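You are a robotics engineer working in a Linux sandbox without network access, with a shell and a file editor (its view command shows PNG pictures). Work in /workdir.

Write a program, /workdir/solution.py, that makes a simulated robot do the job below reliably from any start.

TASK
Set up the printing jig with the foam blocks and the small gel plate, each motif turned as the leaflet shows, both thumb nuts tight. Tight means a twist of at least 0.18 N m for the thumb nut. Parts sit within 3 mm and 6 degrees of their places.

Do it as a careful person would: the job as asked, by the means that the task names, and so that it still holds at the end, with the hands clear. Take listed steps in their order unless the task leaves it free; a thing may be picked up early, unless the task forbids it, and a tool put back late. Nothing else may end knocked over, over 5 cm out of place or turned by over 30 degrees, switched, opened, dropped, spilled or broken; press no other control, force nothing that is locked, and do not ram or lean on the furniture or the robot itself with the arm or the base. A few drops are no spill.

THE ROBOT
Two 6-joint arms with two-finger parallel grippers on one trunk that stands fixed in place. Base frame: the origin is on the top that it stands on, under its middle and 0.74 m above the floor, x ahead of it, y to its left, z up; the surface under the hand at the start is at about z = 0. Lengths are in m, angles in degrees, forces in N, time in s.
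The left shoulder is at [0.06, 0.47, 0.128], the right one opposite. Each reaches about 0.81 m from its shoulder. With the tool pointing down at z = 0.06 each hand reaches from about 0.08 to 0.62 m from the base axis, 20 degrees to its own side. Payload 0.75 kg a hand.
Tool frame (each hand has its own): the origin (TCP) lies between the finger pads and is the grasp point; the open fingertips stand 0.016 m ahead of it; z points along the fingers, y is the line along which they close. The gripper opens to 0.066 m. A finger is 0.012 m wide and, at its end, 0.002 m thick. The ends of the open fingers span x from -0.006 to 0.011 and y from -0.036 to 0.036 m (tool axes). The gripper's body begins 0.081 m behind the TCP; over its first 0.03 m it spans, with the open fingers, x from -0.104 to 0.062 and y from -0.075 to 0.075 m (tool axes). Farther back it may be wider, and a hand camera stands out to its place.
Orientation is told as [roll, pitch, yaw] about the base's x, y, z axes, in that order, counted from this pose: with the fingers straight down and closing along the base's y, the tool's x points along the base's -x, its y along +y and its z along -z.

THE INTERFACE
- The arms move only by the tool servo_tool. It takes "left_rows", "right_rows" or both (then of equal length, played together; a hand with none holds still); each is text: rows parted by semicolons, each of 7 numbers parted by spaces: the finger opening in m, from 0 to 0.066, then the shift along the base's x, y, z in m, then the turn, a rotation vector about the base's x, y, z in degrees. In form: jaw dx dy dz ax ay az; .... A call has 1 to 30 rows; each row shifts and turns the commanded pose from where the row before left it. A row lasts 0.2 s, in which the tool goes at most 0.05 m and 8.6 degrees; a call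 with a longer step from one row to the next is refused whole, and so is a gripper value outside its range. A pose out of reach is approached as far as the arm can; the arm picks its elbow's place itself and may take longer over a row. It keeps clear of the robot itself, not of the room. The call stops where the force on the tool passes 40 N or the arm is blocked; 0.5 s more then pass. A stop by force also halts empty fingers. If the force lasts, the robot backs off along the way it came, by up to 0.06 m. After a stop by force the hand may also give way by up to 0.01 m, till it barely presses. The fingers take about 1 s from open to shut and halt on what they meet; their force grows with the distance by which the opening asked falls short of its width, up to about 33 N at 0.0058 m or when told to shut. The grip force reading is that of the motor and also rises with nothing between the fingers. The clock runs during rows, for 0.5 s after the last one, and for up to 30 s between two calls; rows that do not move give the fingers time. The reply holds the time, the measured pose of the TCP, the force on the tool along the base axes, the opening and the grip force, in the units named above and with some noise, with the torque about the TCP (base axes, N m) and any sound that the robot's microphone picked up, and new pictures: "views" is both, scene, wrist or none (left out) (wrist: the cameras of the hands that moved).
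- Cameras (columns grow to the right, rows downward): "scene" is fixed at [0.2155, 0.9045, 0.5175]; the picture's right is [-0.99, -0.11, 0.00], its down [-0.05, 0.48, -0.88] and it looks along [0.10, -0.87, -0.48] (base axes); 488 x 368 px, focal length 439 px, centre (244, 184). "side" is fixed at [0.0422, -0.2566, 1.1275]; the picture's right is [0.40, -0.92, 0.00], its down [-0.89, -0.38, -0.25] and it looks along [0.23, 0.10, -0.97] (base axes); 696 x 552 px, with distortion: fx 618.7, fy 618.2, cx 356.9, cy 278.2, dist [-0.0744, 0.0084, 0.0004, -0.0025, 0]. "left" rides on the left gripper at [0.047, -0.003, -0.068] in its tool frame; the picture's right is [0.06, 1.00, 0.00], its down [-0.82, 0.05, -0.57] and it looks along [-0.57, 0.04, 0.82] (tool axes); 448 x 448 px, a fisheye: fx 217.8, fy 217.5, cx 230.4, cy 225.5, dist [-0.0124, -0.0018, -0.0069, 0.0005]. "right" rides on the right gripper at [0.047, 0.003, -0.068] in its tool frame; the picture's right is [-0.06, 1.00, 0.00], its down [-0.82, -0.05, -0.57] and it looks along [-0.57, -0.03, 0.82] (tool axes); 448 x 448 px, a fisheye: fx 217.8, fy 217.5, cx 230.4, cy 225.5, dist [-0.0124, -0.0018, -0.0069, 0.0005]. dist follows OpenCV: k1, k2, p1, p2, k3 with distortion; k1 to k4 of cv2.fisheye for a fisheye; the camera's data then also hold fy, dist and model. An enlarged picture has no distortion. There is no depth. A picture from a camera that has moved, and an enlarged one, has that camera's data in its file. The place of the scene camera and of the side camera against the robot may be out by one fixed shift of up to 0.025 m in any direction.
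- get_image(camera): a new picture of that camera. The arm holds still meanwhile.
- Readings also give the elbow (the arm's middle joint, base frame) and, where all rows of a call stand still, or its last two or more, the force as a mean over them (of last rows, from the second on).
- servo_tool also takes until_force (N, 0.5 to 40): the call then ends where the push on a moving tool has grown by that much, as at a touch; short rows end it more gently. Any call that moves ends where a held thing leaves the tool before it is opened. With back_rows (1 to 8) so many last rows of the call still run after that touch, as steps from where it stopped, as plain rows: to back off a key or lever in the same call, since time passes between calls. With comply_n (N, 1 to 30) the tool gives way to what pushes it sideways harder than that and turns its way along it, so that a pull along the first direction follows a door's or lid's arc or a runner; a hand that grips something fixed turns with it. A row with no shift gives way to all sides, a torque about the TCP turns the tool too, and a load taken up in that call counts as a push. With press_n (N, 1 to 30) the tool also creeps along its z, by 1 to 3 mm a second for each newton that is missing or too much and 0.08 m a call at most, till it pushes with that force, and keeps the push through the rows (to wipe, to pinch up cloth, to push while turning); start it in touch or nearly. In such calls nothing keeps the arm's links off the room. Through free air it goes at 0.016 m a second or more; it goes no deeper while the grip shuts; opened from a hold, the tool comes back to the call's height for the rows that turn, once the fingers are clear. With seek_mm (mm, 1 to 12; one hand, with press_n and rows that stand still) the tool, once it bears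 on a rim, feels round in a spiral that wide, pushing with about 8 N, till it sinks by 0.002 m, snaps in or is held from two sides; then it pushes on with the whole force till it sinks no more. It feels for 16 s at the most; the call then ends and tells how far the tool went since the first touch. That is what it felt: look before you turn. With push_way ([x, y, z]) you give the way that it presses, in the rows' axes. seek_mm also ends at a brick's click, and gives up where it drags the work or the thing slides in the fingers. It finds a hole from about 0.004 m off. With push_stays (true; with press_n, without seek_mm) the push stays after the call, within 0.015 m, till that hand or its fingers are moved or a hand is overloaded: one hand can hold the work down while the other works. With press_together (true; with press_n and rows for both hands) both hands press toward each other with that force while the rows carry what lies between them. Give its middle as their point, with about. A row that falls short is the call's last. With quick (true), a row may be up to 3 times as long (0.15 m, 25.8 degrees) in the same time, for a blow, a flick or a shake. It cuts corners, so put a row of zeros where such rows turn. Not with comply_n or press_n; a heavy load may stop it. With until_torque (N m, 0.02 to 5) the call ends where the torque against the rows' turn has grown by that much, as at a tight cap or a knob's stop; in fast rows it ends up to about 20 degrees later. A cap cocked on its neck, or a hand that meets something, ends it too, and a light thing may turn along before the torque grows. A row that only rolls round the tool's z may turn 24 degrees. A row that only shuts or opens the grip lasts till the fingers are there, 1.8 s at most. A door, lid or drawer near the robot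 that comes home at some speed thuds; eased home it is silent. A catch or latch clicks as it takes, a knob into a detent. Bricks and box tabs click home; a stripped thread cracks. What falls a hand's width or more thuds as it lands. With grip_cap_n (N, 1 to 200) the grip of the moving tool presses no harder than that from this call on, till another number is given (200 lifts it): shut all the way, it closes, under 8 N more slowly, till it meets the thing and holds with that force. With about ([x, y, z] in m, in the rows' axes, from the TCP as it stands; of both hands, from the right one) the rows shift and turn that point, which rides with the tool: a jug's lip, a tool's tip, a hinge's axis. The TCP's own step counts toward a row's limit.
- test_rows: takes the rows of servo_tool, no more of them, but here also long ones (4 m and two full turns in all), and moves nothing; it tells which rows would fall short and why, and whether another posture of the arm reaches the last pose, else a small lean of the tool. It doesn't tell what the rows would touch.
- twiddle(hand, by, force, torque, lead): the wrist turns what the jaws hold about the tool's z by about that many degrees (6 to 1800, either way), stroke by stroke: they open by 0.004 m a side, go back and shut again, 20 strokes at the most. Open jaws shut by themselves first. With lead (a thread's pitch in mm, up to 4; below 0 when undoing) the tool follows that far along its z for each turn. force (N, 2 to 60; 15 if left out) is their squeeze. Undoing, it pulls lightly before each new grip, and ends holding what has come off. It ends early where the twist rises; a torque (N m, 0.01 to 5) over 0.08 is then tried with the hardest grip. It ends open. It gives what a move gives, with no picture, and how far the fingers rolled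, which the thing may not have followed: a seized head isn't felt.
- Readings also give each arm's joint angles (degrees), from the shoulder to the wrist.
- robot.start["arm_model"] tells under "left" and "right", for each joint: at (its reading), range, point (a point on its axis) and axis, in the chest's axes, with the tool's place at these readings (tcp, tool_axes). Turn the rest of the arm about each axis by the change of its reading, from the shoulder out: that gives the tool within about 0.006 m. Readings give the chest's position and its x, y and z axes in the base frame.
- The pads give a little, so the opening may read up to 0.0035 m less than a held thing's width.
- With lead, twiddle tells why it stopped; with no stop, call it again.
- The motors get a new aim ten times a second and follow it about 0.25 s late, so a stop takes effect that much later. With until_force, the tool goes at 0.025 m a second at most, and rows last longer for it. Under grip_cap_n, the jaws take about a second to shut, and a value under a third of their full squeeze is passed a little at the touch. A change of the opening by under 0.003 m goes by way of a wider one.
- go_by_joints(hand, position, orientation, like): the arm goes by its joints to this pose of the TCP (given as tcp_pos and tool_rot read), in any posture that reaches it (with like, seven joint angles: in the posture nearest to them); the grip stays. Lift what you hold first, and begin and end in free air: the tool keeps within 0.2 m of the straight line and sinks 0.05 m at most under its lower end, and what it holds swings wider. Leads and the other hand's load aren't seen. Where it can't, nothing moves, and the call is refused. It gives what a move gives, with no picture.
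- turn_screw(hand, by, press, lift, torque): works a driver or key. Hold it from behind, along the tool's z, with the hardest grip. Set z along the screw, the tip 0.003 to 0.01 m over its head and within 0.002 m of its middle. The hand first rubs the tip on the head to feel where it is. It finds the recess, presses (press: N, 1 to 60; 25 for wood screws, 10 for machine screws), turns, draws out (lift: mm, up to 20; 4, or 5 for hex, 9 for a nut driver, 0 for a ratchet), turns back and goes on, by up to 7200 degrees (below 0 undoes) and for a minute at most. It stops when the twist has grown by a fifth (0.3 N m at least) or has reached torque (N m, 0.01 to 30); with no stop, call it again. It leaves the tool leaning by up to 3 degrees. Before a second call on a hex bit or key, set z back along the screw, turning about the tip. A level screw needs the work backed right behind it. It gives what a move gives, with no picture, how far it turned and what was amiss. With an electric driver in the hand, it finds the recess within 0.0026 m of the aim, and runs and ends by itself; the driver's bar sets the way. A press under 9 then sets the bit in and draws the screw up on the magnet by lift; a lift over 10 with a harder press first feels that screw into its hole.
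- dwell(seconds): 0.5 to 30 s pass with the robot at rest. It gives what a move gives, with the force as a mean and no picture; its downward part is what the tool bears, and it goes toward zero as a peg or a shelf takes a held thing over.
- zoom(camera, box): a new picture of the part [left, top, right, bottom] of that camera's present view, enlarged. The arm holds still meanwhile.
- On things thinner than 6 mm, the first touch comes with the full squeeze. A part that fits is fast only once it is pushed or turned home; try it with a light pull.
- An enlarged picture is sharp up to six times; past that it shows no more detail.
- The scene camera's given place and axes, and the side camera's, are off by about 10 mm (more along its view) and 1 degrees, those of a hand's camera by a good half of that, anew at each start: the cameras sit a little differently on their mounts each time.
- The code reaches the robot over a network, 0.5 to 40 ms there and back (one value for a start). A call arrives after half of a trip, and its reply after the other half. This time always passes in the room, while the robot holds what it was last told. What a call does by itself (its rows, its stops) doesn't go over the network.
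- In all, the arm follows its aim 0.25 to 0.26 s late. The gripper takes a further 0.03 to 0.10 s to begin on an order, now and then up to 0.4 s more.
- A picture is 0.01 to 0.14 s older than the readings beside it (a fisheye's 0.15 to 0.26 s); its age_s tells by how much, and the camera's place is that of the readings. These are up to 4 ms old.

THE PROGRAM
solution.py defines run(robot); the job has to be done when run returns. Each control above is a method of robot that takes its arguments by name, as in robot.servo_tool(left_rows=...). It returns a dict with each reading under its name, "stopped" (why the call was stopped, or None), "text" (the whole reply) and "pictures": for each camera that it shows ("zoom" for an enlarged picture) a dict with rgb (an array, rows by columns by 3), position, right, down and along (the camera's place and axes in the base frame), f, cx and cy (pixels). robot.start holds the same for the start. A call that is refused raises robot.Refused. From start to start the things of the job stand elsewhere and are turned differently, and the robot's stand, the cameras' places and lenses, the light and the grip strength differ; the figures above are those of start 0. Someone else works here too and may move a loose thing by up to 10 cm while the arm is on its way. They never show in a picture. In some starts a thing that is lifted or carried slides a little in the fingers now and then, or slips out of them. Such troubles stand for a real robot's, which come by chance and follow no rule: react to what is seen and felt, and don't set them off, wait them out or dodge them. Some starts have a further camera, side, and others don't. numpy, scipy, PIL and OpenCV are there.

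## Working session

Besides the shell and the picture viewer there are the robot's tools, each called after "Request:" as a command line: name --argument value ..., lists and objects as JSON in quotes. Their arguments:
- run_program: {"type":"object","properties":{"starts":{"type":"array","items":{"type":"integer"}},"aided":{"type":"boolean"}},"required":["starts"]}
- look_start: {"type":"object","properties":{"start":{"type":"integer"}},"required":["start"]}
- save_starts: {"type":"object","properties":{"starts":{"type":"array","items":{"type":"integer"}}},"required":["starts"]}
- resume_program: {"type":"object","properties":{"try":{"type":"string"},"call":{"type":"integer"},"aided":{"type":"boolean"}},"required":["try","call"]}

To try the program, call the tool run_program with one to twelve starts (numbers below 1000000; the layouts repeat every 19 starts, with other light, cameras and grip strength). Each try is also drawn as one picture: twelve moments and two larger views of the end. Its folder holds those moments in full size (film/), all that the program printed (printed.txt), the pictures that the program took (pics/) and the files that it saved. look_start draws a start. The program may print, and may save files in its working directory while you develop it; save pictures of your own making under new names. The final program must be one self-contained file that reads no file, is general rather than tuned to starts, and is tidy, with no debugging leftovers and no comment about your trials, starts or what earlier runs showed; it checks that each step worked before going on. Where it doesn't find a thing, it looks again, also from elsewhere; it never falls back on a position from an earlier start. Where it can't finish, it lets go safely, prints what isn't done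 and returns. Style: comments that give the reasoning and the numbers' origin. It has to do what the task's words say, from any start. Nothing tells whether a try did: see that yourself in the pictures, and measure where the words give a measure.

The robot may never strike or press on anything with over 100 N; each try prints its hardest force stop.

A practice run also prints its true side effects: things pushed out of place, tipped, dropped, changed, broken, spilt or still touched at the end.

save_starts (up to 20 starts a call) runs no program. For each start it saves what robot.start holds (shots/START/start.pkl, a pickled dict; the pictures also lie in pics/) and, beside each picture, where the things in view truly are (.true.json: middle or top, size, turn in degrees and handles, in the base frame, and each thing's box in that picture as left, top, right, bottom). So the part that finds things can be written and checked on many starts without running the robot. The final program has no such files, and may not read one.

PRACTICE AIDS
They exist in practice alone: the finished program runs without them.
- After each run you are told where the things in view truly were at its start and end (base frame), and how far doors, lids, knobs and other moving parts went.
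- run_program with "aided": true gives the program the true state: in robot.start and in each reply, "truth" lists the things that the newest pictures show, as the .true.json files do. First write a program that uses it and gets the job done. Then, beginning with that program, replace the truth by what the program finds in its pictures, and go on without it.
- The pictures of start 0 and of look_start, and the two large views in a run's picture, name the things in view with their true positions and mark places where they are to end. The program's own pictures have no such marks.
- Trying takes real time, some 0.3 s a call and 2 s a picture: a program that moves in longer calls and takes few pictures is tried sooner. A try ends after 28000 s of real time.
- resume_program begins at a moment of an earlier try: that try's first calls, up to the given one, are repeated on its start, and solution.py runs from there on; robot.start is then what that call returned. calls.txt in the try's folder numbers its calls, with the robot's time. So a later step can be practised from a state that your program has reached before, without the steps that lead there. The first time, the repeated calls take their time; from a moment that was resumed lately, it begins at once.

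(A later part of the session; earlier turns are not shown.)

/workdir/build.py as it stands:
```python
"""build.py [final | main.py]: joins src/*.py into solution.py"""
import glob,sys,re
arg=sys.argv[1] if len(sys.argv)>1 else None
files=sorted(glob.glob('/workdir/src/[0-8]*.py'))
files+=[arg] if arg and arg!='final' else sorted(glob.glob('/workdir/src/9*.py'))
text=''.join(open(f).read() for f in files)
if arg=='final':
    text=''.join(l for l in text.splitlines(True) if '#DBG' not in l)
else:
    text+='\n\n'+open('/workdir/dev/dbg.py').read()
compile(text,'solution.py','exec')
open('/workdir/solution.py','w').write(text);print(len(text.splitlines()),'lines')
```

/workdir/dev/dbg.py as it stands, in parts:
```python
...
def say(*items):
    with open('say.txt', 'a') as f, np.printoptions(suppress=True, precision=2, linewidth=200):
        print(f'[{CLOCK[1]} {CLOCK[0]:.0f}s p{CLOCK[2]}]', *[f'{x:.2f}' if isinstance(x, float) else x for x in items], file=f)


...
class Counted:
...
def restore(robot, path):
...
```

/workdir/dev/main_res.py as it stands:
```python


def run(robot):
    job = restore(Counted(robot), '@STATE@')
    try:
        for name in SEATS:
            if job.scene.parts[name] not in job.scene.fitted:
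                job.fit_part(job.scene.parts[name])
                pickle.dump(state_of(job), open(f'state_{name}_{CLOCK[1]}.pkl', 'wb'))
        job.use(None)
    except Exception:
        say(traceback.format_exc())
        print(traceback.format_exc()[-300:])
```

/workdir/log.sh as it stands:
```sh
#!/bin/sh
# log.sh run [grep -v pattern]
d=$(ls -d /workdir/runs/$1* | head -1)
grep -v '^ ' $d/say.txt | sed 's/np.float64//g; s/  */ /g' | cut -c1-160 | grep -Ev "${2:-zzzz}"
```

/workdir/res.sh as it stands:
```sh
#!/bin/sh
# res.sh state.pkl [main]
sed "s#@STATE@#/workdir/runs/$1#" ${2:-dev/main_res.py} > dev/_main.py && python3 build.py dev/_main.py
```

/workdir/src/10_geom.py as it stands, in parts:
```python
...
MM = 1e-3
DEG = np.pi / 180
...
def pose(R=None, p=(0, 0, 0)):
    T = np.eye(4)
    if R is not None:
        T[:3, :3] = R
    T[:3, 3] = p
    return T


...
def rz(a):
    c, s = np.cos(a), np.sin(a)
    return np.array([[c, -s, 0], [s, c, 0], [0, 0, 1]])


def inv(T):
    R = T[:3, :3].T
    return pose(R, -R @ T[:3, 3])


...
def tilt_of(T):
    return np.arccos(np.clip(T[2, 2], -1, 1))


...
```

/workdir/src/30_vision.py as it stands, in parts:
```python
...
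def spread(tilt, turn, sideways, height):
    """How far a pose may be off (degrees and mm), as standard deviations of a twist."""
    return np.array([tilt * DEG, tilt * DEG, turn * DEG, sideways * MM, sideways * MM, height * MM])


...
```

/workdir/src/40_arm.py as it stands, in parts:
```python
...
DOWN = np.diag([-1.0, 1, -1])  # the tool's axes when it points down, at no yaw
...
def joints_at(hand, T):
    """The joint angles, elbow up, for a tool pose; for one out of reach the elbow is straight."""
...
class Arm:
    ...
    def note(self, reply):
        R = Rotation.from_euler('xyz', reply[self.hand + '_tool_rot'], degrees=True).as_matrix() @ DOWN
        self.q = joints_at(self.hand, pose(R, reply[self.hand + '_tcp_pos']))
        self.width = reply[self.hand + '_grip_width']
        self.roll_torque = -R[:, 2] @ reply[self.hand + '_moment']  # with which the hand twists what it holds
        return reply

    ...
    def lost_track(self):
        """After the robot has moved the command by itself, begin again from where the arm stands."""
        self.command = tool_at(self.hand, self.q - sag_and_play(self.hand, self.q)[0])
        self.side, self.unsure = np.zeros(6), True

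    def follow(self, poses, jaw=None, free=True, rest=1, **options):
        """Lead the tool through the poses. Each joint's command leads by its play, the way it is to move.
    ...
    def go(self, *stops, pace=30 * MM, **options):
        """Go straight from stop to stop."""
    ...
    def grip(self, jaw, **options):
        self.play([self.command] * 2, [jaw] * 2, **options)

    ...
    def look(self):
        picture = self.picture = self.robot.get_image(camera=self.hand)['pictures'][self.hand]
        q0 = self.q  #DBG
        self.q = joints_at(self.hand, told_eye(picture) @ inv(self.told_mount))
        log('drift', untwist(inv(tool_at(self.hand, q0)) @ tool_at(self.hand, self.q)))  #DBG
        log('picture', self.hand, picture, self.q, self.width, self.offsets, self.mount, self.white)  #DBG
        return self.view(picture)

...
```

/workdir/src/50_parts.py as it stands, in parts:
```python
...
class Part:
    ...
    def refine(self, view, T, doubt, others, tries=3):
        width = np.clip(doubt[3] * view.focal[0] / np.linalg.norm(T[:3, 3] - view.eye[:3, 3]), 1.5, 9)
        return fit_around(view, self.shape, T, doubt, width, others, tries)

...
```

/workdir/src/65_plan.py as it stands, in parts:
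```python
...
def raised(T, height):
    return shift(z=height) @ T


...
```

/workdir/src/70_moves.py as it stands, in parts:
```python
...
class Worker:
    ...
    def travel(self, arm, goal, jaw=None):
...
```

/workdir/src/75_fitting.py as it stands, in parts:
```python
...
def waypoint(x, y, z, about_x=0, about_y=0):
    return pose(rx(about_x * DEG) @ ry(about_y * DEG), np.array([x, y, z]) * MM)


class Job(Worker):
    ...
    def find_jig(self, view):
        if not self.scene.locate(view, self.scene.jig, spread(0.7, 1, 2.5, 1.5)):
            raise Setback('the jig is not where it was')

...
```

```bash
cd /workdir && cat > dev/main_nut2.py <<'E'


def run(robot):
    job = restore(Counted(robot), '@STATE@')
    try:
        arm = job.arms[1]
        arm.note(robot.start)
        arm.lost_track()
        arm.jaw = 0.036
        part = job.scene.parts['nut']
        seat = job.seat(part)
        part.T = raised(seat, 6 * MM)
        view = arm.look()
        job.find_jig(view)
        seat = job.seat(part)
        f = part.refine(view, raised(seat, 6 * MM), spread(3, 1, 2, 3), [], 6)
        say('nut at', (inv(seat) @ f.T)[:3, 3] / MM, tilt_of(f.T) / DEG, f.share)
        G = pose(DOWN, (0, 0, 0.008))
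        turn = pose(rz(joints_at(arm.hand, seat @ G)[5] - arm.offsets[5] + 165 * DEG))

        def at(z, a):
            return seat @ waypoint(0, 0, z) @ turn @ pose(rz(-a * DEG)) @ G

        def tell(*a):
            say(*a, '->', (inv(seat) @ arm.tool @ inv(G))[:3, 3] / MM, 'q5', arm.q[5] / DEG, 'lag', (joints_at(arm.hand, arm.command)[5] - arm.q[5]) / DEG, 'M %.3f' % arm.roll_torque, 'w', arm.width / MM)

        def truth():
            t = job.robot.get_image(camera='right').get('truth', [])
            say('truth', [(x['centre'], x['yaw'], x['tilt']) for x in t if 'nut' in x['name']])
        job.travel(arm, at(35, 0), 0.036)
        angles = np.arange(0, 329, 8.2)
        for stroke in range(9):
            z = 6 - 0.9 * stroke
            arm.go(at(z, 0), pace=8 * MM)
            arm.grip(0, grip_cap_n=18)
            tell('shut')
            for chunk in np.array_split(angles, 4):
                arm.follow([at(z - 1 - a / 360, a) for a in chunk], free=False)
                tell('  turn')
                if arm.roll_torque > 0.25:
                    return truth()
            if stroke < 2:
                arm.follow([at(z + 7, angles[-1])], free=False, rest=2)
                tell('pull')
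                arm.follow([at(z - 2, angles[-1])], free=False, rest=2)
            truth()
            arm.grip(0.034)
            arm.follow([at(z - 0.9, a) for a in angles[::-1]])
    except Exception:
        say(traceback.format_exc())
E
./res.sh 019_start1/state_frame_242.pkl dev/main_nut2.py; tail -2 runs/023_start1/calls.txt
```

```text
1523 lines
287 543.7 s servo_tool
288 543.8 s get_image
```

Request:
resume_program --try "023_start1" --call 287 --aided true

```text
start 1: the program ran to its end; ended at 722 s after 73 calls; force stops 0; side effects: pj nut0 is still touched; picture: runs/024_start1/film.png
truly, at the start (base frame, m): printing jig middle [0.314, 0.002, 0.025], turned -90.0 degrees; pink heart block middle [0.232, 0.377, 0.017], turned 7.0 degrees; green tree block middle [0.436, 0.361, 0.017], turned -131.0 degrees; yellow house block middle [0.397, 0.277, 0.017], turned -166.0 degrees; blue fish block middle [0.161, 0.12, 0.017], turned -59.0 degrees; purple moon block middle [0.391, 0.198, 0.017], turned -91.0 degrees; orange boat block middle [0.304, 0.16, 0.017], turned 177.0 degrees; black lock bar middle [0.157, 0.273, 0.016], turned 50.0 degrees; small gel plate middle [0.266, 0.508, 0.015], turned -161.0 degrees; red paper frame middle [0.289, -0.318, 0.025], turned 171.0 degrees; thumb nut middle [0.173, -0.162, 0.014], turned 127.0 degrees; thumb nut middle [0.285, -0.506, 0.008], turned 9.0 degrees; white work board middle [0.423, 0.002, 0.007], turned -90.0 degrees; leaflet middle [0.572, 0.002, 0.139], turned -90.0 degrees
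truly, at the end (base frame, m): printing jig middle [0.316, 0.004, 0.025], turned -89.0 degrees; pink heart block middle [0.345, 0.063, 0.029], turned -89.0 degrees; green tree block middle [0.346, 0.023, 0.029], turned -89.0 degrees; yellow house block middle [0.305, 0.062, 0.029], turned -89.0 degrees; blue fish block middle [0.306, 0.022, 0.029], turned -89.0 degrees; purple moon block middle [0.264, 0.061, 0.029], turned -89.0 degrees; orange boat block middle [0.266, 0.022, 0.029], turned -89.0 degrees; black lock bar middle [0.302, 0.09, 0.028], turned -89.0 degrees; small gel plate middle [0.307, -0.055, 0.029], turned -89.0 degrees; red paper frame middle [0.317, 0.005, 0.041], turned -89.0 degrees; thumb nut middle [0.39, -0.074, 0.044], turned -54.0 degrees; thumb nut middle [0.285, -0.506, 0.008], turned 9.0 degrees; white work board middle [0.423, 0.002, 0.007], turned -90.0 degrees; leaflet middle [0.572, 0.002, 0.139], turned -90.0 degrees; folded teal t-shirt middle [0.242, 0.736, 0.03], turned -89.0 degrees; folded teal t-shirt middle [0.248, 0.742, 0.01], turned -91.0 degrees
```

```bash
cd /workdir; ./log.sh 024
```

```text
[243 456s p53] nut at [ 0.52 -0.68 6. ] 0.49 0.77
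[247 562s p53] shut -> [ 1.2 -2.54 5.74] q5 -165.26 lag -0.06 M 0.007 w 24.70
[248 564s p53] turn -> [-0.31 -2.35 5.43] q5 -82.83 lag 0.09 M 0.054 w 24.70
[249 567s p53] turn -> [-0.2 -0.97 5.44] q5 -1.13 lag 0.39 M 0.131 w 24.70
[250 570s p53] turn -> [ 0.89 -0.87 5.24] q5 80.67 lag 0.59 M 0.171 w 24.70
[251 573s p53] turn -> [ 1.43 -1.93 5.04] q5 162.98 lag 0.28 M 0.119 w 24.70
[252 574s p53] pull -> [ 2.19 -2.25 7.62] q5 163.11 lag 0.15 M 0.031 w 24.70
[254 575s p54] truth [([0.387, -0.078, 0.048], 152.0, 0), ([0.285, -0.506, 0.008], 9.0, 0)]
[259 588s p54] shut -> [ 0.12 -1.22 7.3 ] q5 -165.09 lag -0.23 M -0.004 w 23.70
[260 591s p54] turn -> [ 0.76 -1.05 6.82] q5 -83.10 lag 0.36 M 0.128 w 24.20
[261 594s p54] turn -> [ 0.61 -1.66 6.85] q5 -0.92 lag 0.18 M 0.110 w 23.50
[262 597s p54] turn -> [ 0.29 -1.75 6.34] q5 80.91 lag 0.35 M 0.101 w 23.50
[263 599s p54] turn -> [ 0.26 -1.19 5.8 ] q5 162.64 lag 0.62 M 0.089 w 23.50
[264 600s p54] pull -> [ 0.39 -1.37 7.03] q5 163.02 lag 0.25 M 0.089 w 23.50
[266 602s p55] truth [([0.387, -0.078, 0.048], 178.0, 0), ([0.285, -0.506, 0.008], 9.0, 0)]
[271 615s p55] shut -> [ 0.17 -1.07 3.62] q5 -164.76 lag 0.04 M 0.001 w 23.60
[272 618s p55] turn -> [ 0.72 -1.1 3.26] q5 -83.25 lag 0.51 M 0.075 w 23.50
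[273 621s p55] turn -> [ 0.57 -1.69 2.99] q5 -1.11 lag 0.37 M 0.091 w 23.50
[274 624s p55] turn -> [ 0.01 -1.67 3.05] q5 81.11 lag 0.15 M 0.085 w 23.50
[275 626s p55] turn -> [-0.22 -0.88 2.93] q5 163.03 lag 0.23 M 0.094 w 23.50
[276 626s p56] truth [([0.387, -0.078, 0.047], -148.0, 0), ([0.285, -0.506, 0.008], 9.0, 0)]
[281 639s p56] shut -> [-0.56 0.03 4.21] q5 -164.98 lag -0.12 M 0.006 w 23.50
[282 643s p56] turn -> [1.49 0.17 3.13] q5 -82.77 lag 0.03 M 0.133 w 23.60
[283 646s p56] turn -> [ 1.27 -2.24 2.71] q5 -0.59 lag -0.15 M 0.090 w 23.60
[284 649s p56] turn -> [-0.91 -2.43 2.29] q5 81.13 lag 0.13 M 0.086 w 23.60
[285 652s p56] turn -> [-1.57 -0.67 1.99] q5 162.79 lag 0.47 M 0.107 w 23.60
[286 652s p57] truth [([0.388, -0.078, 0.046], -111.0, 0), ([0.285, -0.506, 0.008], 9.0, 0)]
[291 665s p57] shut -> [-0.7 0.17 0.44] q5 -165.06 lag 0.12 M 0.091 w 23.80
[292 668s p57] turn -> [ 1.29 -0.12 0.25] q5 -83.39 lag 0.65 M 0.116 w 23.80
[293 671s p57] turn -> [ 1.06 -1.88 0.19] q5 -1.01 lag 0.27 M 0.077 w 23.80
[294 673s p57] turn -> [-0.4 -2.23 0.01] q5 80.71 lag 0.55 M 0.115 w 23.80
[295 676s p57] turn -> [-1.16 -0.52 -0.12] q5 162.75 lag 0.51 M 0.063 w 23.80
[296 676s p58] truth [([0.388, -0.078, 0.045], -77.0, 0), ([0.285, -0.506, 0.008], 9.0, 0)]
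[301 689s p58] shut -> [ 0.44 -1.75 -2.05] q5 -165.43 lag 0.00 M 0.006 w 24.00
[302 692s p58] turn -> [-0.32 -1.58 -2.11] q5 -83.17 lag 0.43 M 0.085 w 23.90
[303 695s p58] turn -> [-0.34 -0.64 -1.8 ] q5 -0.90 lag 0.16 M 0.089 w 23.80
[304 698s p58] turn -> [ 0.7 -0.3 -1.94] q5 81.05 lag 0.21 M 0.050 w 23.80
[305 700s p58] turn -> [ 1.05 -1.41 -2.32] q5 162.80 lag 0.46 M 0.240 w 23.80
[306 700s p59] truth [([0.388, -0.078, 0.044], -39.0, 0), ([0.285, -0.506, 0.008], 9.0, 0)]
[311 714s p59] shut -> [-0.38 -0.24 -3.84] q5 -165.12 lag -0.15 M -0.031 w 23.60
[312 717s p59] turn -> [13.32 10.8 -3.04] q5 -82.98 lag 0.24 M 0.034 w 4.80
[313 718s p59] STOPPED stopped in row 2 (right hand): the held thing left the tool; the commanded pose is now the measured one
[313 718s p59] turn -> [14.96 10.79 -2.99] q5 -82.15 lag -0.00 M -0.087 w 0.00
[314 722s p59] turn -> [18.49 9.9 -3.19] q5 79.98 lag 1.28 M 0.267 w 0.00
[315 722s p60] truth [([0.39, -0.074, 0.044], -54.0, 0), ([0.285, -0.506, 0.008], 9.0, 0)]
```

```bash
cd /workdir && ls -la . src dev && wc -l src/* && cat build.py res.sh log.sh
```

```text
.:
total 124
drwxr-xr-x  8 agent agent  4096 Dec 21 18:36 .
drwxr-xr-x 22 root  root   4096 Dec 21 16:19 ..
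-rw-r--r--  1 agent agent   569 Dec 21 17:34 build.py
drwxr-xr-x  2 agent agent  4096 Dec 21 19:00 dev
-rwxr-xr-x  1 agent agent   177 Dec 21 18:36 log.sh
drwxr-xr-x  2 agent agent  4096 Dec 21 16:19 pics
-rwxr-xr-x  1 agent agent   140 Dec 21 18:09 res.sh
drwxr-xr-x 43 agent agent  4096 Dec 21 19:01 runs
drwxr-xr-x 21 agent agent  4096 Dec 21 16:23 shots
-rw-r--r--  1 agent agent 77575 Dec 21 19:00 solution.py
drwxr-xr-x  2 agent agent  4096 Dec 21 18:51 src
drwxr-xr-x  3 agent agent  4096 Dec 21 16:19 start0

dev:
total 328788
drwxr-xr-x 2 agent agent      4096 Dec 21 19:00 .
drwxr-xr-x 8 agent agent      4096 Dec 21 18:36 ..
-rw-r--r-- 1 agent agent      2066 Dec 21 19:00 _main.py
-rw-r--r-- 1 agent agent      1586 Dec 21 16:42 base0.py
-rw-r--r-- 1 agent agent    707298 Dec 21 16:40 cal1.pkl
-rw-r--r-- 1 agent agent       722 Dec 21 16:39 cal1.py
-rw-r--r-- 1 agent agent       919 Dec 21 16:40 cal2.py
-rw-r--r-- 1 agent agent      1750 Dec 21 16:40 cal3.py
-rw-r--r-- 1 agent agent       731 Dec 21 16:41 cal4.py
-rw-r--r-- 1 agent agent    706981 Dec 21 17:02 cal5.pkl
-rw-r--r-- 1 agent agent       916 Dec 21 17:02 cal5.py
-rw-r--r-- 1 agent agent      1466 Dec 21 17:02 cal6.py
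-rw-r--r-- 1 agent agent       921 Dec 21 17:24 col.py
-rw-r--r-- 1 agent agent      5125 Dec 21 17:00 core.py
-rw-r--r-- 1 agent agent      2239 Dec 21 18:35 dbg.py
-rw-r--r-- 1 agent agent       678 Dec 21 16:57 fing.pkl
-rw-r--r-- 1 agent agent       891 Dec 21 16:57 fing1.py
-rw-r--r-- 1 agent agent      2662 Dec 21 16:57 fing2.py
-rw-r--r-- 1 agent agent      6441 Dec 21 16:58 fing3.pkl
-rw-r--r-- 1 agent agent      1690 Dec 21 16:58 fing3.py
-rw-r--r-- 1 agent agent      1958 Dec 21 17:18 fr1.py
-rw-r--r-- 1 agent agent       246 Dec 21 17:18 fr2.py
-rw-r--r-- 1 agent agent      2057 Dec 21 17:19 fr3.py
-rw-r--r-- 1 agent agent   7898912 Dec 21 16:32 jigfit.pkl
-rw-r--r-- 1 agent agent      1008 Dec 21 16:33 kin0.py
-rw-r--r-- 1 agent agent   2338956 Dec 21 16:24 leaf.png
-rw-r--r-- 1 agent agent       735 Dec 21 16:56 leaf.py
-rw-r--r-- 1 agent agent      2474 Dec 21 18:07 lib.py
-rw-r--r-- 1 agent agent       731 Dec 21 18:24 m_bar.py
-rw-r--r-- 1 agent agent      1956 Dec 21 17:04 m_blk.py
-rw-r--r-- 1 agent agent      1616 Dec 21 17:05 m_blk2.py
-rw-r--r-- 1 agent agent      1602 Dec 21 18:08 m_blk3.py
-rw-r--r-- 1 agent agent       476 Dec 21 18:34 m_fn.py
-rw-r--r-- 1 agent agent      1452 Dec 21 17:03 m_frame.py
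-rw-r--r-- 1 agent agent       830 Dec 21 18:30 m_gel.py
-rw-r--r-- 1 agent agent       528 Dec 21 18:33 m_gel2.py
-rw-r--r-- 1 agent agent       782 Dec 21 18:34 m_gel3.py
-rw-r--r-- 1 agent agent  72267540 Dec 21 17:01 m_jig.pkl
-rw-r--r-- 1 agent agent      1219 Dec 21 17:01 m_jig.py
-rw-r--r-- 1 agent agent      1017 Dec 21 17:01 m_jig2.py
-rw-r--r-- 1 agent agent      1376 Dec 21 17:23 m_rest.py
-rw-r--r-- 1 agent agent    696190 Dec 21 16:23 m_scene0.jpg
-rw-r--r-- 1 agent agent    666182 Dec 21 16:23 m_scene10.jpg
-rw-r--r-- 1 agent agent    719669 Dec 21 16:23 m_side0.jpg
-rw-r--r-- 1 agent agent    646132 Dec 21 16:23 m_side10.jpg
-rw-r--r-- 1 agent agent       417 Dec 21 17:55 main1.py
-rw-r--r-- 1 agent agent       631 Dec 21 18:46 main_meas.py
-rw-r--r-- 1 agent agent      2649 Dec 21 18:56 main_nut.py
-rw-r--r-- 1 agent agent      2029 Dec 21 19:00 main_nut2.py
-rw-r--r-- 1 agent agent       425 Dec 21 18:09 main_res.py
-rw-r--r-- 1 agent agent      1539 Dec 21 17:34 main_survey.py
-rw-r--r-- 1 agent agent      1409 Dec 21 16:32 meas_jig.py
-rw-r--r-- 1 agent agent       748 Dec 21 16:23 mont.py
-rw-r--r-- 1 agent agent   2880454 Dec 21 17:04 motif.pkl
-rw-r--r-- 1 agent agent       502 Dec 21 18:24 param.py
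-rw-r--r-- 1 agent agent    904148 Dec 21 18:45 s.png
-rw-r--r-- 1 agent agent   3489881 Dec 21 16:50 s1.png
-rw-r--r-- 1 agent agent   3861688 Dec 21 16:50 s2.png
-rw-r--r-- 1 agent agent       609 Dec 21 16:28 sheet.py
-rw-r--r-- 1 agent agent       812 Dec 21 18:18 show.py
-rw-r--r-- 1 agent agent 238459110 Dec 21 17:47 sv.pkl
-rw-r--r-- 1 agent agent       625 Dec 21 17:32 t1.py
-rw-r--r-- 1 agent agent       524 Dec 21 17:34 t2.py
-rw-r--r-- 1 agent agent    106921 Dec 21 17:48 t3.pkl
-rw-r--r-- 1 agent agent      2272 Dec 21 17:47 t3.py
-rw-r--r-- 1 agent agent      1022 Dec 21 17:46 t4.py
-rw-r--r-- 1 agent agent       748 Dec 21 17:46 t5.py
-rw-r--r-- 1 agent agent      1191 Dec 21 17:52 t6.py
-rw-r--r-- 1 agent agent       609 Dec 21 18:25 t7.py
-rw-r--r-- 1 agent agent       667 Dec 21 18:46 t8.py
-rw-r--r-- 1 agent agent     47838 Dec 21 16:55 truth.pkl
-rw-r--r-- 1 agent agent       705 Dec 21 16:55 truth.py
-rw-r--r-- 1 agent agent      4908 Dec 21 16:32 vis0.py

src:
total 104
drwxr-xr-x 2 agent agent  4096 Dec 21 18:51 .
drwxr-xr-x 8 agent agent  4096 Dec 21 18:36 ..
-rw-r--r-- 1 agent agent  1660 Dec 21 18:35 10_geom.py
-rw-r--r-- 1 agent agent   101 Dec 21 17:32 15_setback.py
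-rw-r--r-- 1 agent agent 10104 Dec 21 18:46 20_shapes.py
-rw-r--r-- 1 agent agent 13091 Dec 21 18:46 30_vision.py
-rw-r--r-- 1 agent agent 11047 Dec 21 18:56 40_arm.py
-rw-r--r-- 1 agent agent  6624 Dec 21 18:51 50_parts.py
-rw-r--r-- 1 agent agent  1827 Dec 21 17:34 55_calib.py
-rw-r--r-- 1 agent agent  4710 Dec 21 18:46 60_scene.py
-rw-r--r-- 1 agent agent  6213 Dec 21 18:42 65_plan.py
-rw-r--r-- 1 agent agent 10432 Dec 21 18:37 70_moves.py
-rw-r--r-- 1 agent agent  7459 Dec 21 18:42 75_fitting.py
   87 src/10_geom.py
    4 src/15_setback.py
  180 src/20_shapes.py
  227 src/30_vision.py
  214 src/40_arm.py
  110 src/50_parts.py
   34 src/55_calib.py
   99 src/60_scene.py
  118 src/65_plan.py
  194 src/70_moves.py
  142 src/75_fitting.py
 1409 total
"""build.py [final | main.py]: joins src/*.py into solution.py"""
import glob,sys,re
arg=sys.argv[1] if len(sys.argv)>1 else None
files=sorted(glob.glob('/workdir/src/[0-8]*.py'))
files+=[arg] if arg and arg!='final' else sorted(glob.glob('/workdir/src/9*.py'))
text=''.join(open(f).read() for f in files)
if arg=='final':
    text=''.join(l for l in text.splitlines(True) if '#DBG' not in l)
else:
    text+='\n\n'+open('/workdir/dev/dbg.py').read()
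compile(text,'solution.py','exec')
open('/workdir/solution.py','w').write(text);print(len(text.splitlines()),'lines')
#!/bin/sh
# res.sh state.pkl [main]
sed "s#@STATE@#/workdir/runs/$1#" ${2:-dev/main_res.py} > dev/_main.py && python3 build.py dev/_main.py
#!/bin/sh
# log.sh run [grep -v pattern]
d=$(ls -d /workdir/runs/$1* | head -1)
grep -v '^ ' $d/say.txt | sed 's/np.float64//g; s/  */ /g' | cut -c1-160 | grep -Ev "${2:-zzzz}"
```

```bash
cd /workdir && cat src/0*.py src/10_geom.py src/15_setback.py src/20_shapes.py
```

```text
import copy

import cv2
import numpy as np
from scipy.optimize import least_squares
from scipy.spatial.transform import Rotation

MM = 1e-3
DEG = np.pi / 180
UP = np.array([0.0, 0.0, 1.0])


# ---------------------------------------------------------------- rigid motions

def pose(R=None, p=(0, 0, 0)):
    T = np.eye(4)
    if R is not None:
        T[:3, :3] = R
    T[:3, 3] = p
    return T


def shift(x=0.0, y=0.0, z=0.0):
    return pose(None, (x, y, z))


def rx(a):
    c, s = np.cos(a), np.sin(a)
    return np.array([[1, 0, 0], [0, c, -s], [0, s, c]])


def ry(a):
    c, s = np.cos(a), np.sin(a)
    return np.array([[c, 0, s], [0, 1, 0], [-s, 0, c]])


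def rz(a):
    c, s = np.cos(a), np.sin(a)
    return np.array([[c, -s, 0], [s, c, 0], [0, 0, 1]])


def inv(T):
    R = T[:3, :3].T
    return pose(R, -R @ T[:3, 3])


def apply(T, P):
    return np.asarray(P) @ T[:3, :3].T + T[:3, 3]


def rotvec(R):
    return Rotation.from_matrix(R).as_rotvec()


def twist(x):
    """The motion with rotation vector x[:3] and shift x[3:]."""
    return pose(cv2.Rodrigues(np.asarray(x[:3], float))[0], x[3:6])


def untwist(T):
    return np.r_[rotvec(T[:3, :3]), T[:3, 3]]


def blend(A, B, s):
    """The pose at share s of the straight way from A to B."""
    return A @ twist(s * untwist(inv(A) @ B))


def yaw_of(T):
    return np.arctan2(T[1, 0], T[0, 0])


def tilt_of(T):
    return np.arccos(np.clip(T[2, 2], -1, 1))


def flat(x, y, z, yaw):
    return pose(rz(yaw), (x, y, z))


def wrap(a, period=2 * np.pi):
    return (a + period / 2) % period - period / 2


def unit(v):
    return v / (np.linalg.norm(v, axis=-1, keepdims=True) + 1e-12)



class Setback(Exception):
    """A step didn't work out; the caller looks again and tries anew."""

# ---------------------------------------------------------------- the parts
# Sizes are in mm, measured once from close pictures of the parts. Each part's frame has z up.
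# The jig's has its origin in the middle of its top face, x to the small pocket, y to the studs.

def rectangle(x0, x1, y0, y1):
    return [(x0, y0), (x1, y0), (x1, y1), (x0, y1)]


def circle(x, y, r, n=24):
    return [(x + r * np.cos(a), y + r * np.sin(a)) for a in np.arange(n) * 2 * np.pi / n]


def mirrored(half):
    """A whole outline from its right half, which runs upward and begins and ends on x = 0."""
    return half + [(-x, y) for x, y in half[-2:0:-1]]


def turned(outline):
    """An outline turned a quarter turn clockwise."""
    return [(y, -x) for x, y in outline]


class Prism:
    """An upright prism, or a hole of that form, as the edges that a camera would see of it.

    Without creases only its silhouette counts; radius is the rounding of its edges. cue names a
    quality of colour (see View.cue) that is greater inside the outline, or outside it if reverse."""

    def __init__(self, corners, bottom, top, step, cue=None, reverse=False, hole=False, creases=False,
                 foot=True, uprights=False, radius=0.0):
        self.corners = np.array(corners, float) * MM
        self.cue, self.sense = cue, -1 if reverse else 1
        self.bottom, self.top, self.radius = bottom * MM, top * MM, radius * MM
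        self.hole, self.creases, self.foot, self.uprights = hole, creases, foot, uprights
        sides = np.roll(self.corners, -1, 0) - self.corners
        counts = np.maximum(1, np.round(np.linalg.norm(sides, axis=1) / (step * MM))).astype(int)
        self.side = np.repeat(np.arange(len(sides)), counts)
        share = np.concatenate([(np.arange(n) + 0.5) / n for n in counts])
        self.xy = self.corners[self.side] + share[:, None] * sides[self.side]
        self.along = np.c_[unit(sides), np.zeros(len(sides))]
        self.normal = np.cross(self.along, UP) * (-1 if hole else 1)
        n = max(2, round((top - bottom) / step))
        self.levels = self.bottom + (self.top - self.bottom) * (np.arange(n) + 0.5) / n

    def moved(self, by):
        new = copy.copy(self)
        new.corners, new.xy = self.corners + by[:2], self.xy + by[:2]
        new.bottom, new.top, new.levels = self.bottom + by[2], self.top + by[2], self.levels + by[2]
        return new

    def edges(self, eye):
        """Points on the edges seen from eye, the edges' directions, and directions out of the outline."""
        facing = ((eye[:2] - self.corners) * self.normal[:, :2]).sum(1) > 0
        rows = []
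        for z, way, cap_seen in ((self.top, 1, eye[2] > self.top), (self.bottom, -1, eye[2] < self.bottom)):
            use = ((facing | cap_seen) if self.creases else (facing != cap_seen))[self.side]
            P = np.c_[self.xy, np.full(len(self.xy), z)]
            if way < 0:
                use &= self.foot
                if self.hole:  # the floor's edge shows only through the opening
                    at_rim = P + (eye - P) * (self.top - z) / max(eye[2] - z, MM)
                    use &= ((at_rim[:, :2] > self.corners.min(0)) & (at_rim[:, :2] < self.corners.max(0))).all(1)
            rows.append(np.c_[P, self.along[self.side], self.normal[self.side] + way * UP][use])
        if self.uprights:
            for i in np.flatnonzero(facing != np.roll(facing, 1)):
                out = self.normal[i] + self.normal[i - 1]
                rows.append([np.r_[self.corners[i], z, UP, out] for z in self.levels])
        P, D, out = np.split(np.vstack(rows), 3, axis=1)
        if self.radius:
            across = unit(np.cross(D, eye - P))
            P = P + self.radius * (across * np.sign((across * out).sum(1, keepdims=True)) - out)
        return P, D, out * (-1 if self.hole else 1)


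class Shape:
    """A part: prisms for its edges, and boxes (x0, x1, y0, y1, z0, z1) for its bulk."""

    def __init__(self, prisms, boxes, clear=False):
        self.prisms, self.cues, self.clear = prisms, [(p.cue, p.sense) for p in prisms], clear
        self.boxes = np.array(boxes, float).reshape(-1, 3, 2) * MM
        self.low, self.high = self.boxes[:, :, 0].min(0), self.boxes[:, :, 1].max(0)

    def joined(self, other, at):
        return Shape(self.prisms + [p.moved(at) for p in other.prisms],
                     np.vstack([self.boxes, other.boxes + at[:, None]]) / MM)

    def edges(self, eye):
        """As Prism.edges, for all that the part doesn't hide itself, with each point's prism."""
        found = [p.edges(eye) for p in self.prisms]
        P, D, out = (np.vstack(a) for a in zip(*found))
        owner = np.repeat(np.arange(len(found)), [len(f[0]) for f in found])
        keep = self.clear | ~self.hides(P, eye, -1.2 * MM)
        return P[keep], D[keep], out[keep], owner[keep]

    def hides(self, P, eye, grown):
        """Which of the points this part, grown by so much, hides from eye (all in its frame)."""
        ray = (eye - P)[:, None]
        ray = np.where(np.abs(ray) < 1e-9, 1e-9, ray)
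        a = (self.boxes[:, :, 0] - grown - P[:, None]) / ray
        b = (self.boxes[:, :, 1] + grown - P[:, None]) / ray
        enter, leave = np.minimum(a, b).max(2), np.maximum(a, b).min(2)
        return ((enter < leave) & (leave > 0) & (enter < 1)).any(1)

    def distance(self, P):
        """Distance of points (in its frame) from the part; negative inside it."""
        d = np.maximum(self.boxes[:, :, 0] - P[:, None], P[:, None] - self.boxes[:, :, 1])
        return (np.linalg.norm(np.maximum(d, 0), axis=2) + np.minimum(d.max(2), 0)).min(1)

    def points(self, step=12 * MM):
        """A grid of points over the part's boxes."""
        return np.vstack([grid(box, step) for box in self.boxes])


def grid(box, step):
    axes = [np.linspace(a, b, int(np.ceil((b - a) / step)) + 1) for a, b in box]
    return np.stack(np.meshgrid(*axes), -1).reshape(-1, 3)


BOARD_Z = 6 * MM             # the work board's top over the table
JIG_Z = BOARD_Z + 22 * MM    # the jig's top
BIG = (-94.8, 1.75, -71.35, 49.4)
SMALL = (30.15, 86.85, -71.35, 49.4)
STUDS = ((-80, 72), (80, 72))
STUD_TOP = 16 * MM
PLATE = 8 * MM               # the frame's thickness

JIG = Shape(
    [Prism(rectangle(-110, 110, -91, 91), -15, 0, 6, creases=True)]
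    + [Prism(rectangle(*p), -9, 0, 4, hole=True, creases=True) for p in (BIG, SMALL)],
    [(-110, 110, -91, 91, -22, -9), (-110, 110, -91, BIG[2], -9, 0), (-110, 110, BIG[3], 91, -9, 0),
     (-110, BIG[0], -91, 91, -9, 0), (BIG[1], SMALL[0], -91, 91, -9, 0), (SMALL[1], 110, -91, 91, -9, 0)]
    + [(x - 3, x + 3, y - 3, y + 3, 0, 16) for x, y in STUDS])
JIG_OUTLINE = Shape([Prism(rectangle(-110, 110, -91, 91), -15, 0, 6, 'wood')], [(-110, 110, -91, 91, -15, 0)])

# The frame's origin is in the middle of its plate's top face; its windows are 2 mm wider than the pockets.
WINDOWS = ((-97.0, 3.6, -73.5, 51.4), (28.0, 88.9, -73.5, 51.4))
FRAME_BOXES = [(-110, 110, -91, -73.5, -8, 0), (-110, 110, 51.4, 91, -8, 0), (-110, -97, -91, 91, -8, 0),
               (3.6, 28, -91, 91, -8, 0), (88.9, 110, -91, 91, -8, 0), (-35, 35, 63, 77, 0, 18)]
FRAME = Shape(
    [Prism(rectangle(-110, 110, -91, 91), -8, 0, 5, creases=True),
     Prism(rectangle(-35, 35, 63, 77), 0, 18, 4, 'frame', reverse=True, radius=0.5)]
    + [Prism(rectangle(*w), -8, 0, 5, hole=True, creases=True) for w in WINDOWS]
    + [Prism(circle(x, y, 3.55, 10), -8, 0, 4, hole=True, creases=True, foot=False) for x, y in STUDS], FRAME_BOXES)
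FRAME_OUTLINE = Shape(
    [Prism(rectangle(-110, 110, -91, 91), -8, 0, 6, 'frame')]
    + [Prism(rectangle(*w), -8, 0, 6, 'frame', reverse=True, hole=True) for w in WINDOWS], FRAME_BOXES)

# The motifs, upright as on the leaflet: black on house and boat, else white.
# A block's origin is in the middle of its coloured sheet.
MOTIFS = {
    'heart': [mirrored([(0, -14.3), (12.8, 0.4), (14.0, 2.6), (14.3, 4.9), (13.2, 9.0), (11.4, 10.7), (9.5, 11.9),
                        (6.8, 12.2), (4.1, 11.5), (1.2, 9.1), (0, 6.9)])],
    'tree': [mirrored([(0, -15.1), (3.1, -15.1), (3.1, -9.1), (14.1, -9.1), (5.2, 2.0), (9.2, 2.0), (0, 15.2)])],
    'house': [mirrored([(0, -4.1), (2.7, -4.1), (2.7, -14.2), (10.3, -14.2), (10.3, 1.1), (15.2, 1.1), (0, 15.2)])],
    'fish': [turned(mirrored([(0, -15.2), (9.1, -15.2), (2.6, -7.1), (6.9, -2.3), (8.1, 0.7), (8.6, 4.9), (8.0, 7.7),
                              (6.5, 10.9), (4.1, 13.6), (0, 16.1)]))],
    'moon': [turned(mirrored([(0, -12.5), (4.7, -11.7), (8.8, -9.7), (11.6, -6.8), (13.5, -3.8), (14.5, 0), (14.6, 3.9),
                              (13.8, 6.8), (12.0, 10.5), (10.4, 6.3), (8.7, 3.3), (5.1, 0.3), (0, -0.8)]))],
    'boat': [[(-9.2, -13.8), (9.2, -13.8), (15.1, -5.9), (-15.1, -5.9)], [(-8.0, -3.9), (11.0, -3.9), (-8.0, 15.1)]],
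}
BLOCKS = {name: Shape([Prism(rectangle(-19.4, 19.4, -19.4, 19.4), -1.8, 0, 2.5, name)]
                      + [Prism(m, 0, 2, 2.5, 'dark', reverse=name not in ('house', 'boat')) for m in motif],
                      [(-20, 20, -20, 20, -20, 0)])
          for name, motif in MOTIFS.items()}

# The bar's origin is in the middle of its top; the gel plate's is on its green carrier, under the clear gel.
BAR = Shape([Prism(rectangle(-7.55, 7.55, -59, 59), -20, 0, 2.5, 'soot', uprights=True, radius=1.5)],
            [(-8, 8, -59, 59, -20, 0)])
GEL = Shape([Prism(rectangle(-27.7, 27.7, -60, 60), -13, 0, 3, 'gel', uprights=True, radius=1.4),
             Prism(rectangle(-27.1, 27.1, -60.2, 60.2), 0, 8.4, 3, foot=False, radius=4.6)],
            [(-28, 28, -60, 60, -13, 8.5)], clear=True)

# The nut's origin is in the middle of its knob's top; the brass collar is below the knob.
NUTS = ('nut', 'other nut')
NUT = Shape([Prism(circle(0, 0, 12.6), -10, 0, 2.5, 'soot', uprights=True),
             Prism(circle(0, 0, 3.2, 12), -16, 0, 2.5, hole=True, creases=True, foot=False),
             Prism(circle(0, 0, 6.5, 16), -16, -10, 2.5, 'brass', uprights=True)],
            [(-12, 12, -7, 7, -10, 0), (-7, 7, -12, 12, -10, 0), (-10, 10, -10, 10, -10, 0), (-5, 5, -5, 5, -16, -10)])
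cat: 'src/0*.py': No such file or directory
```

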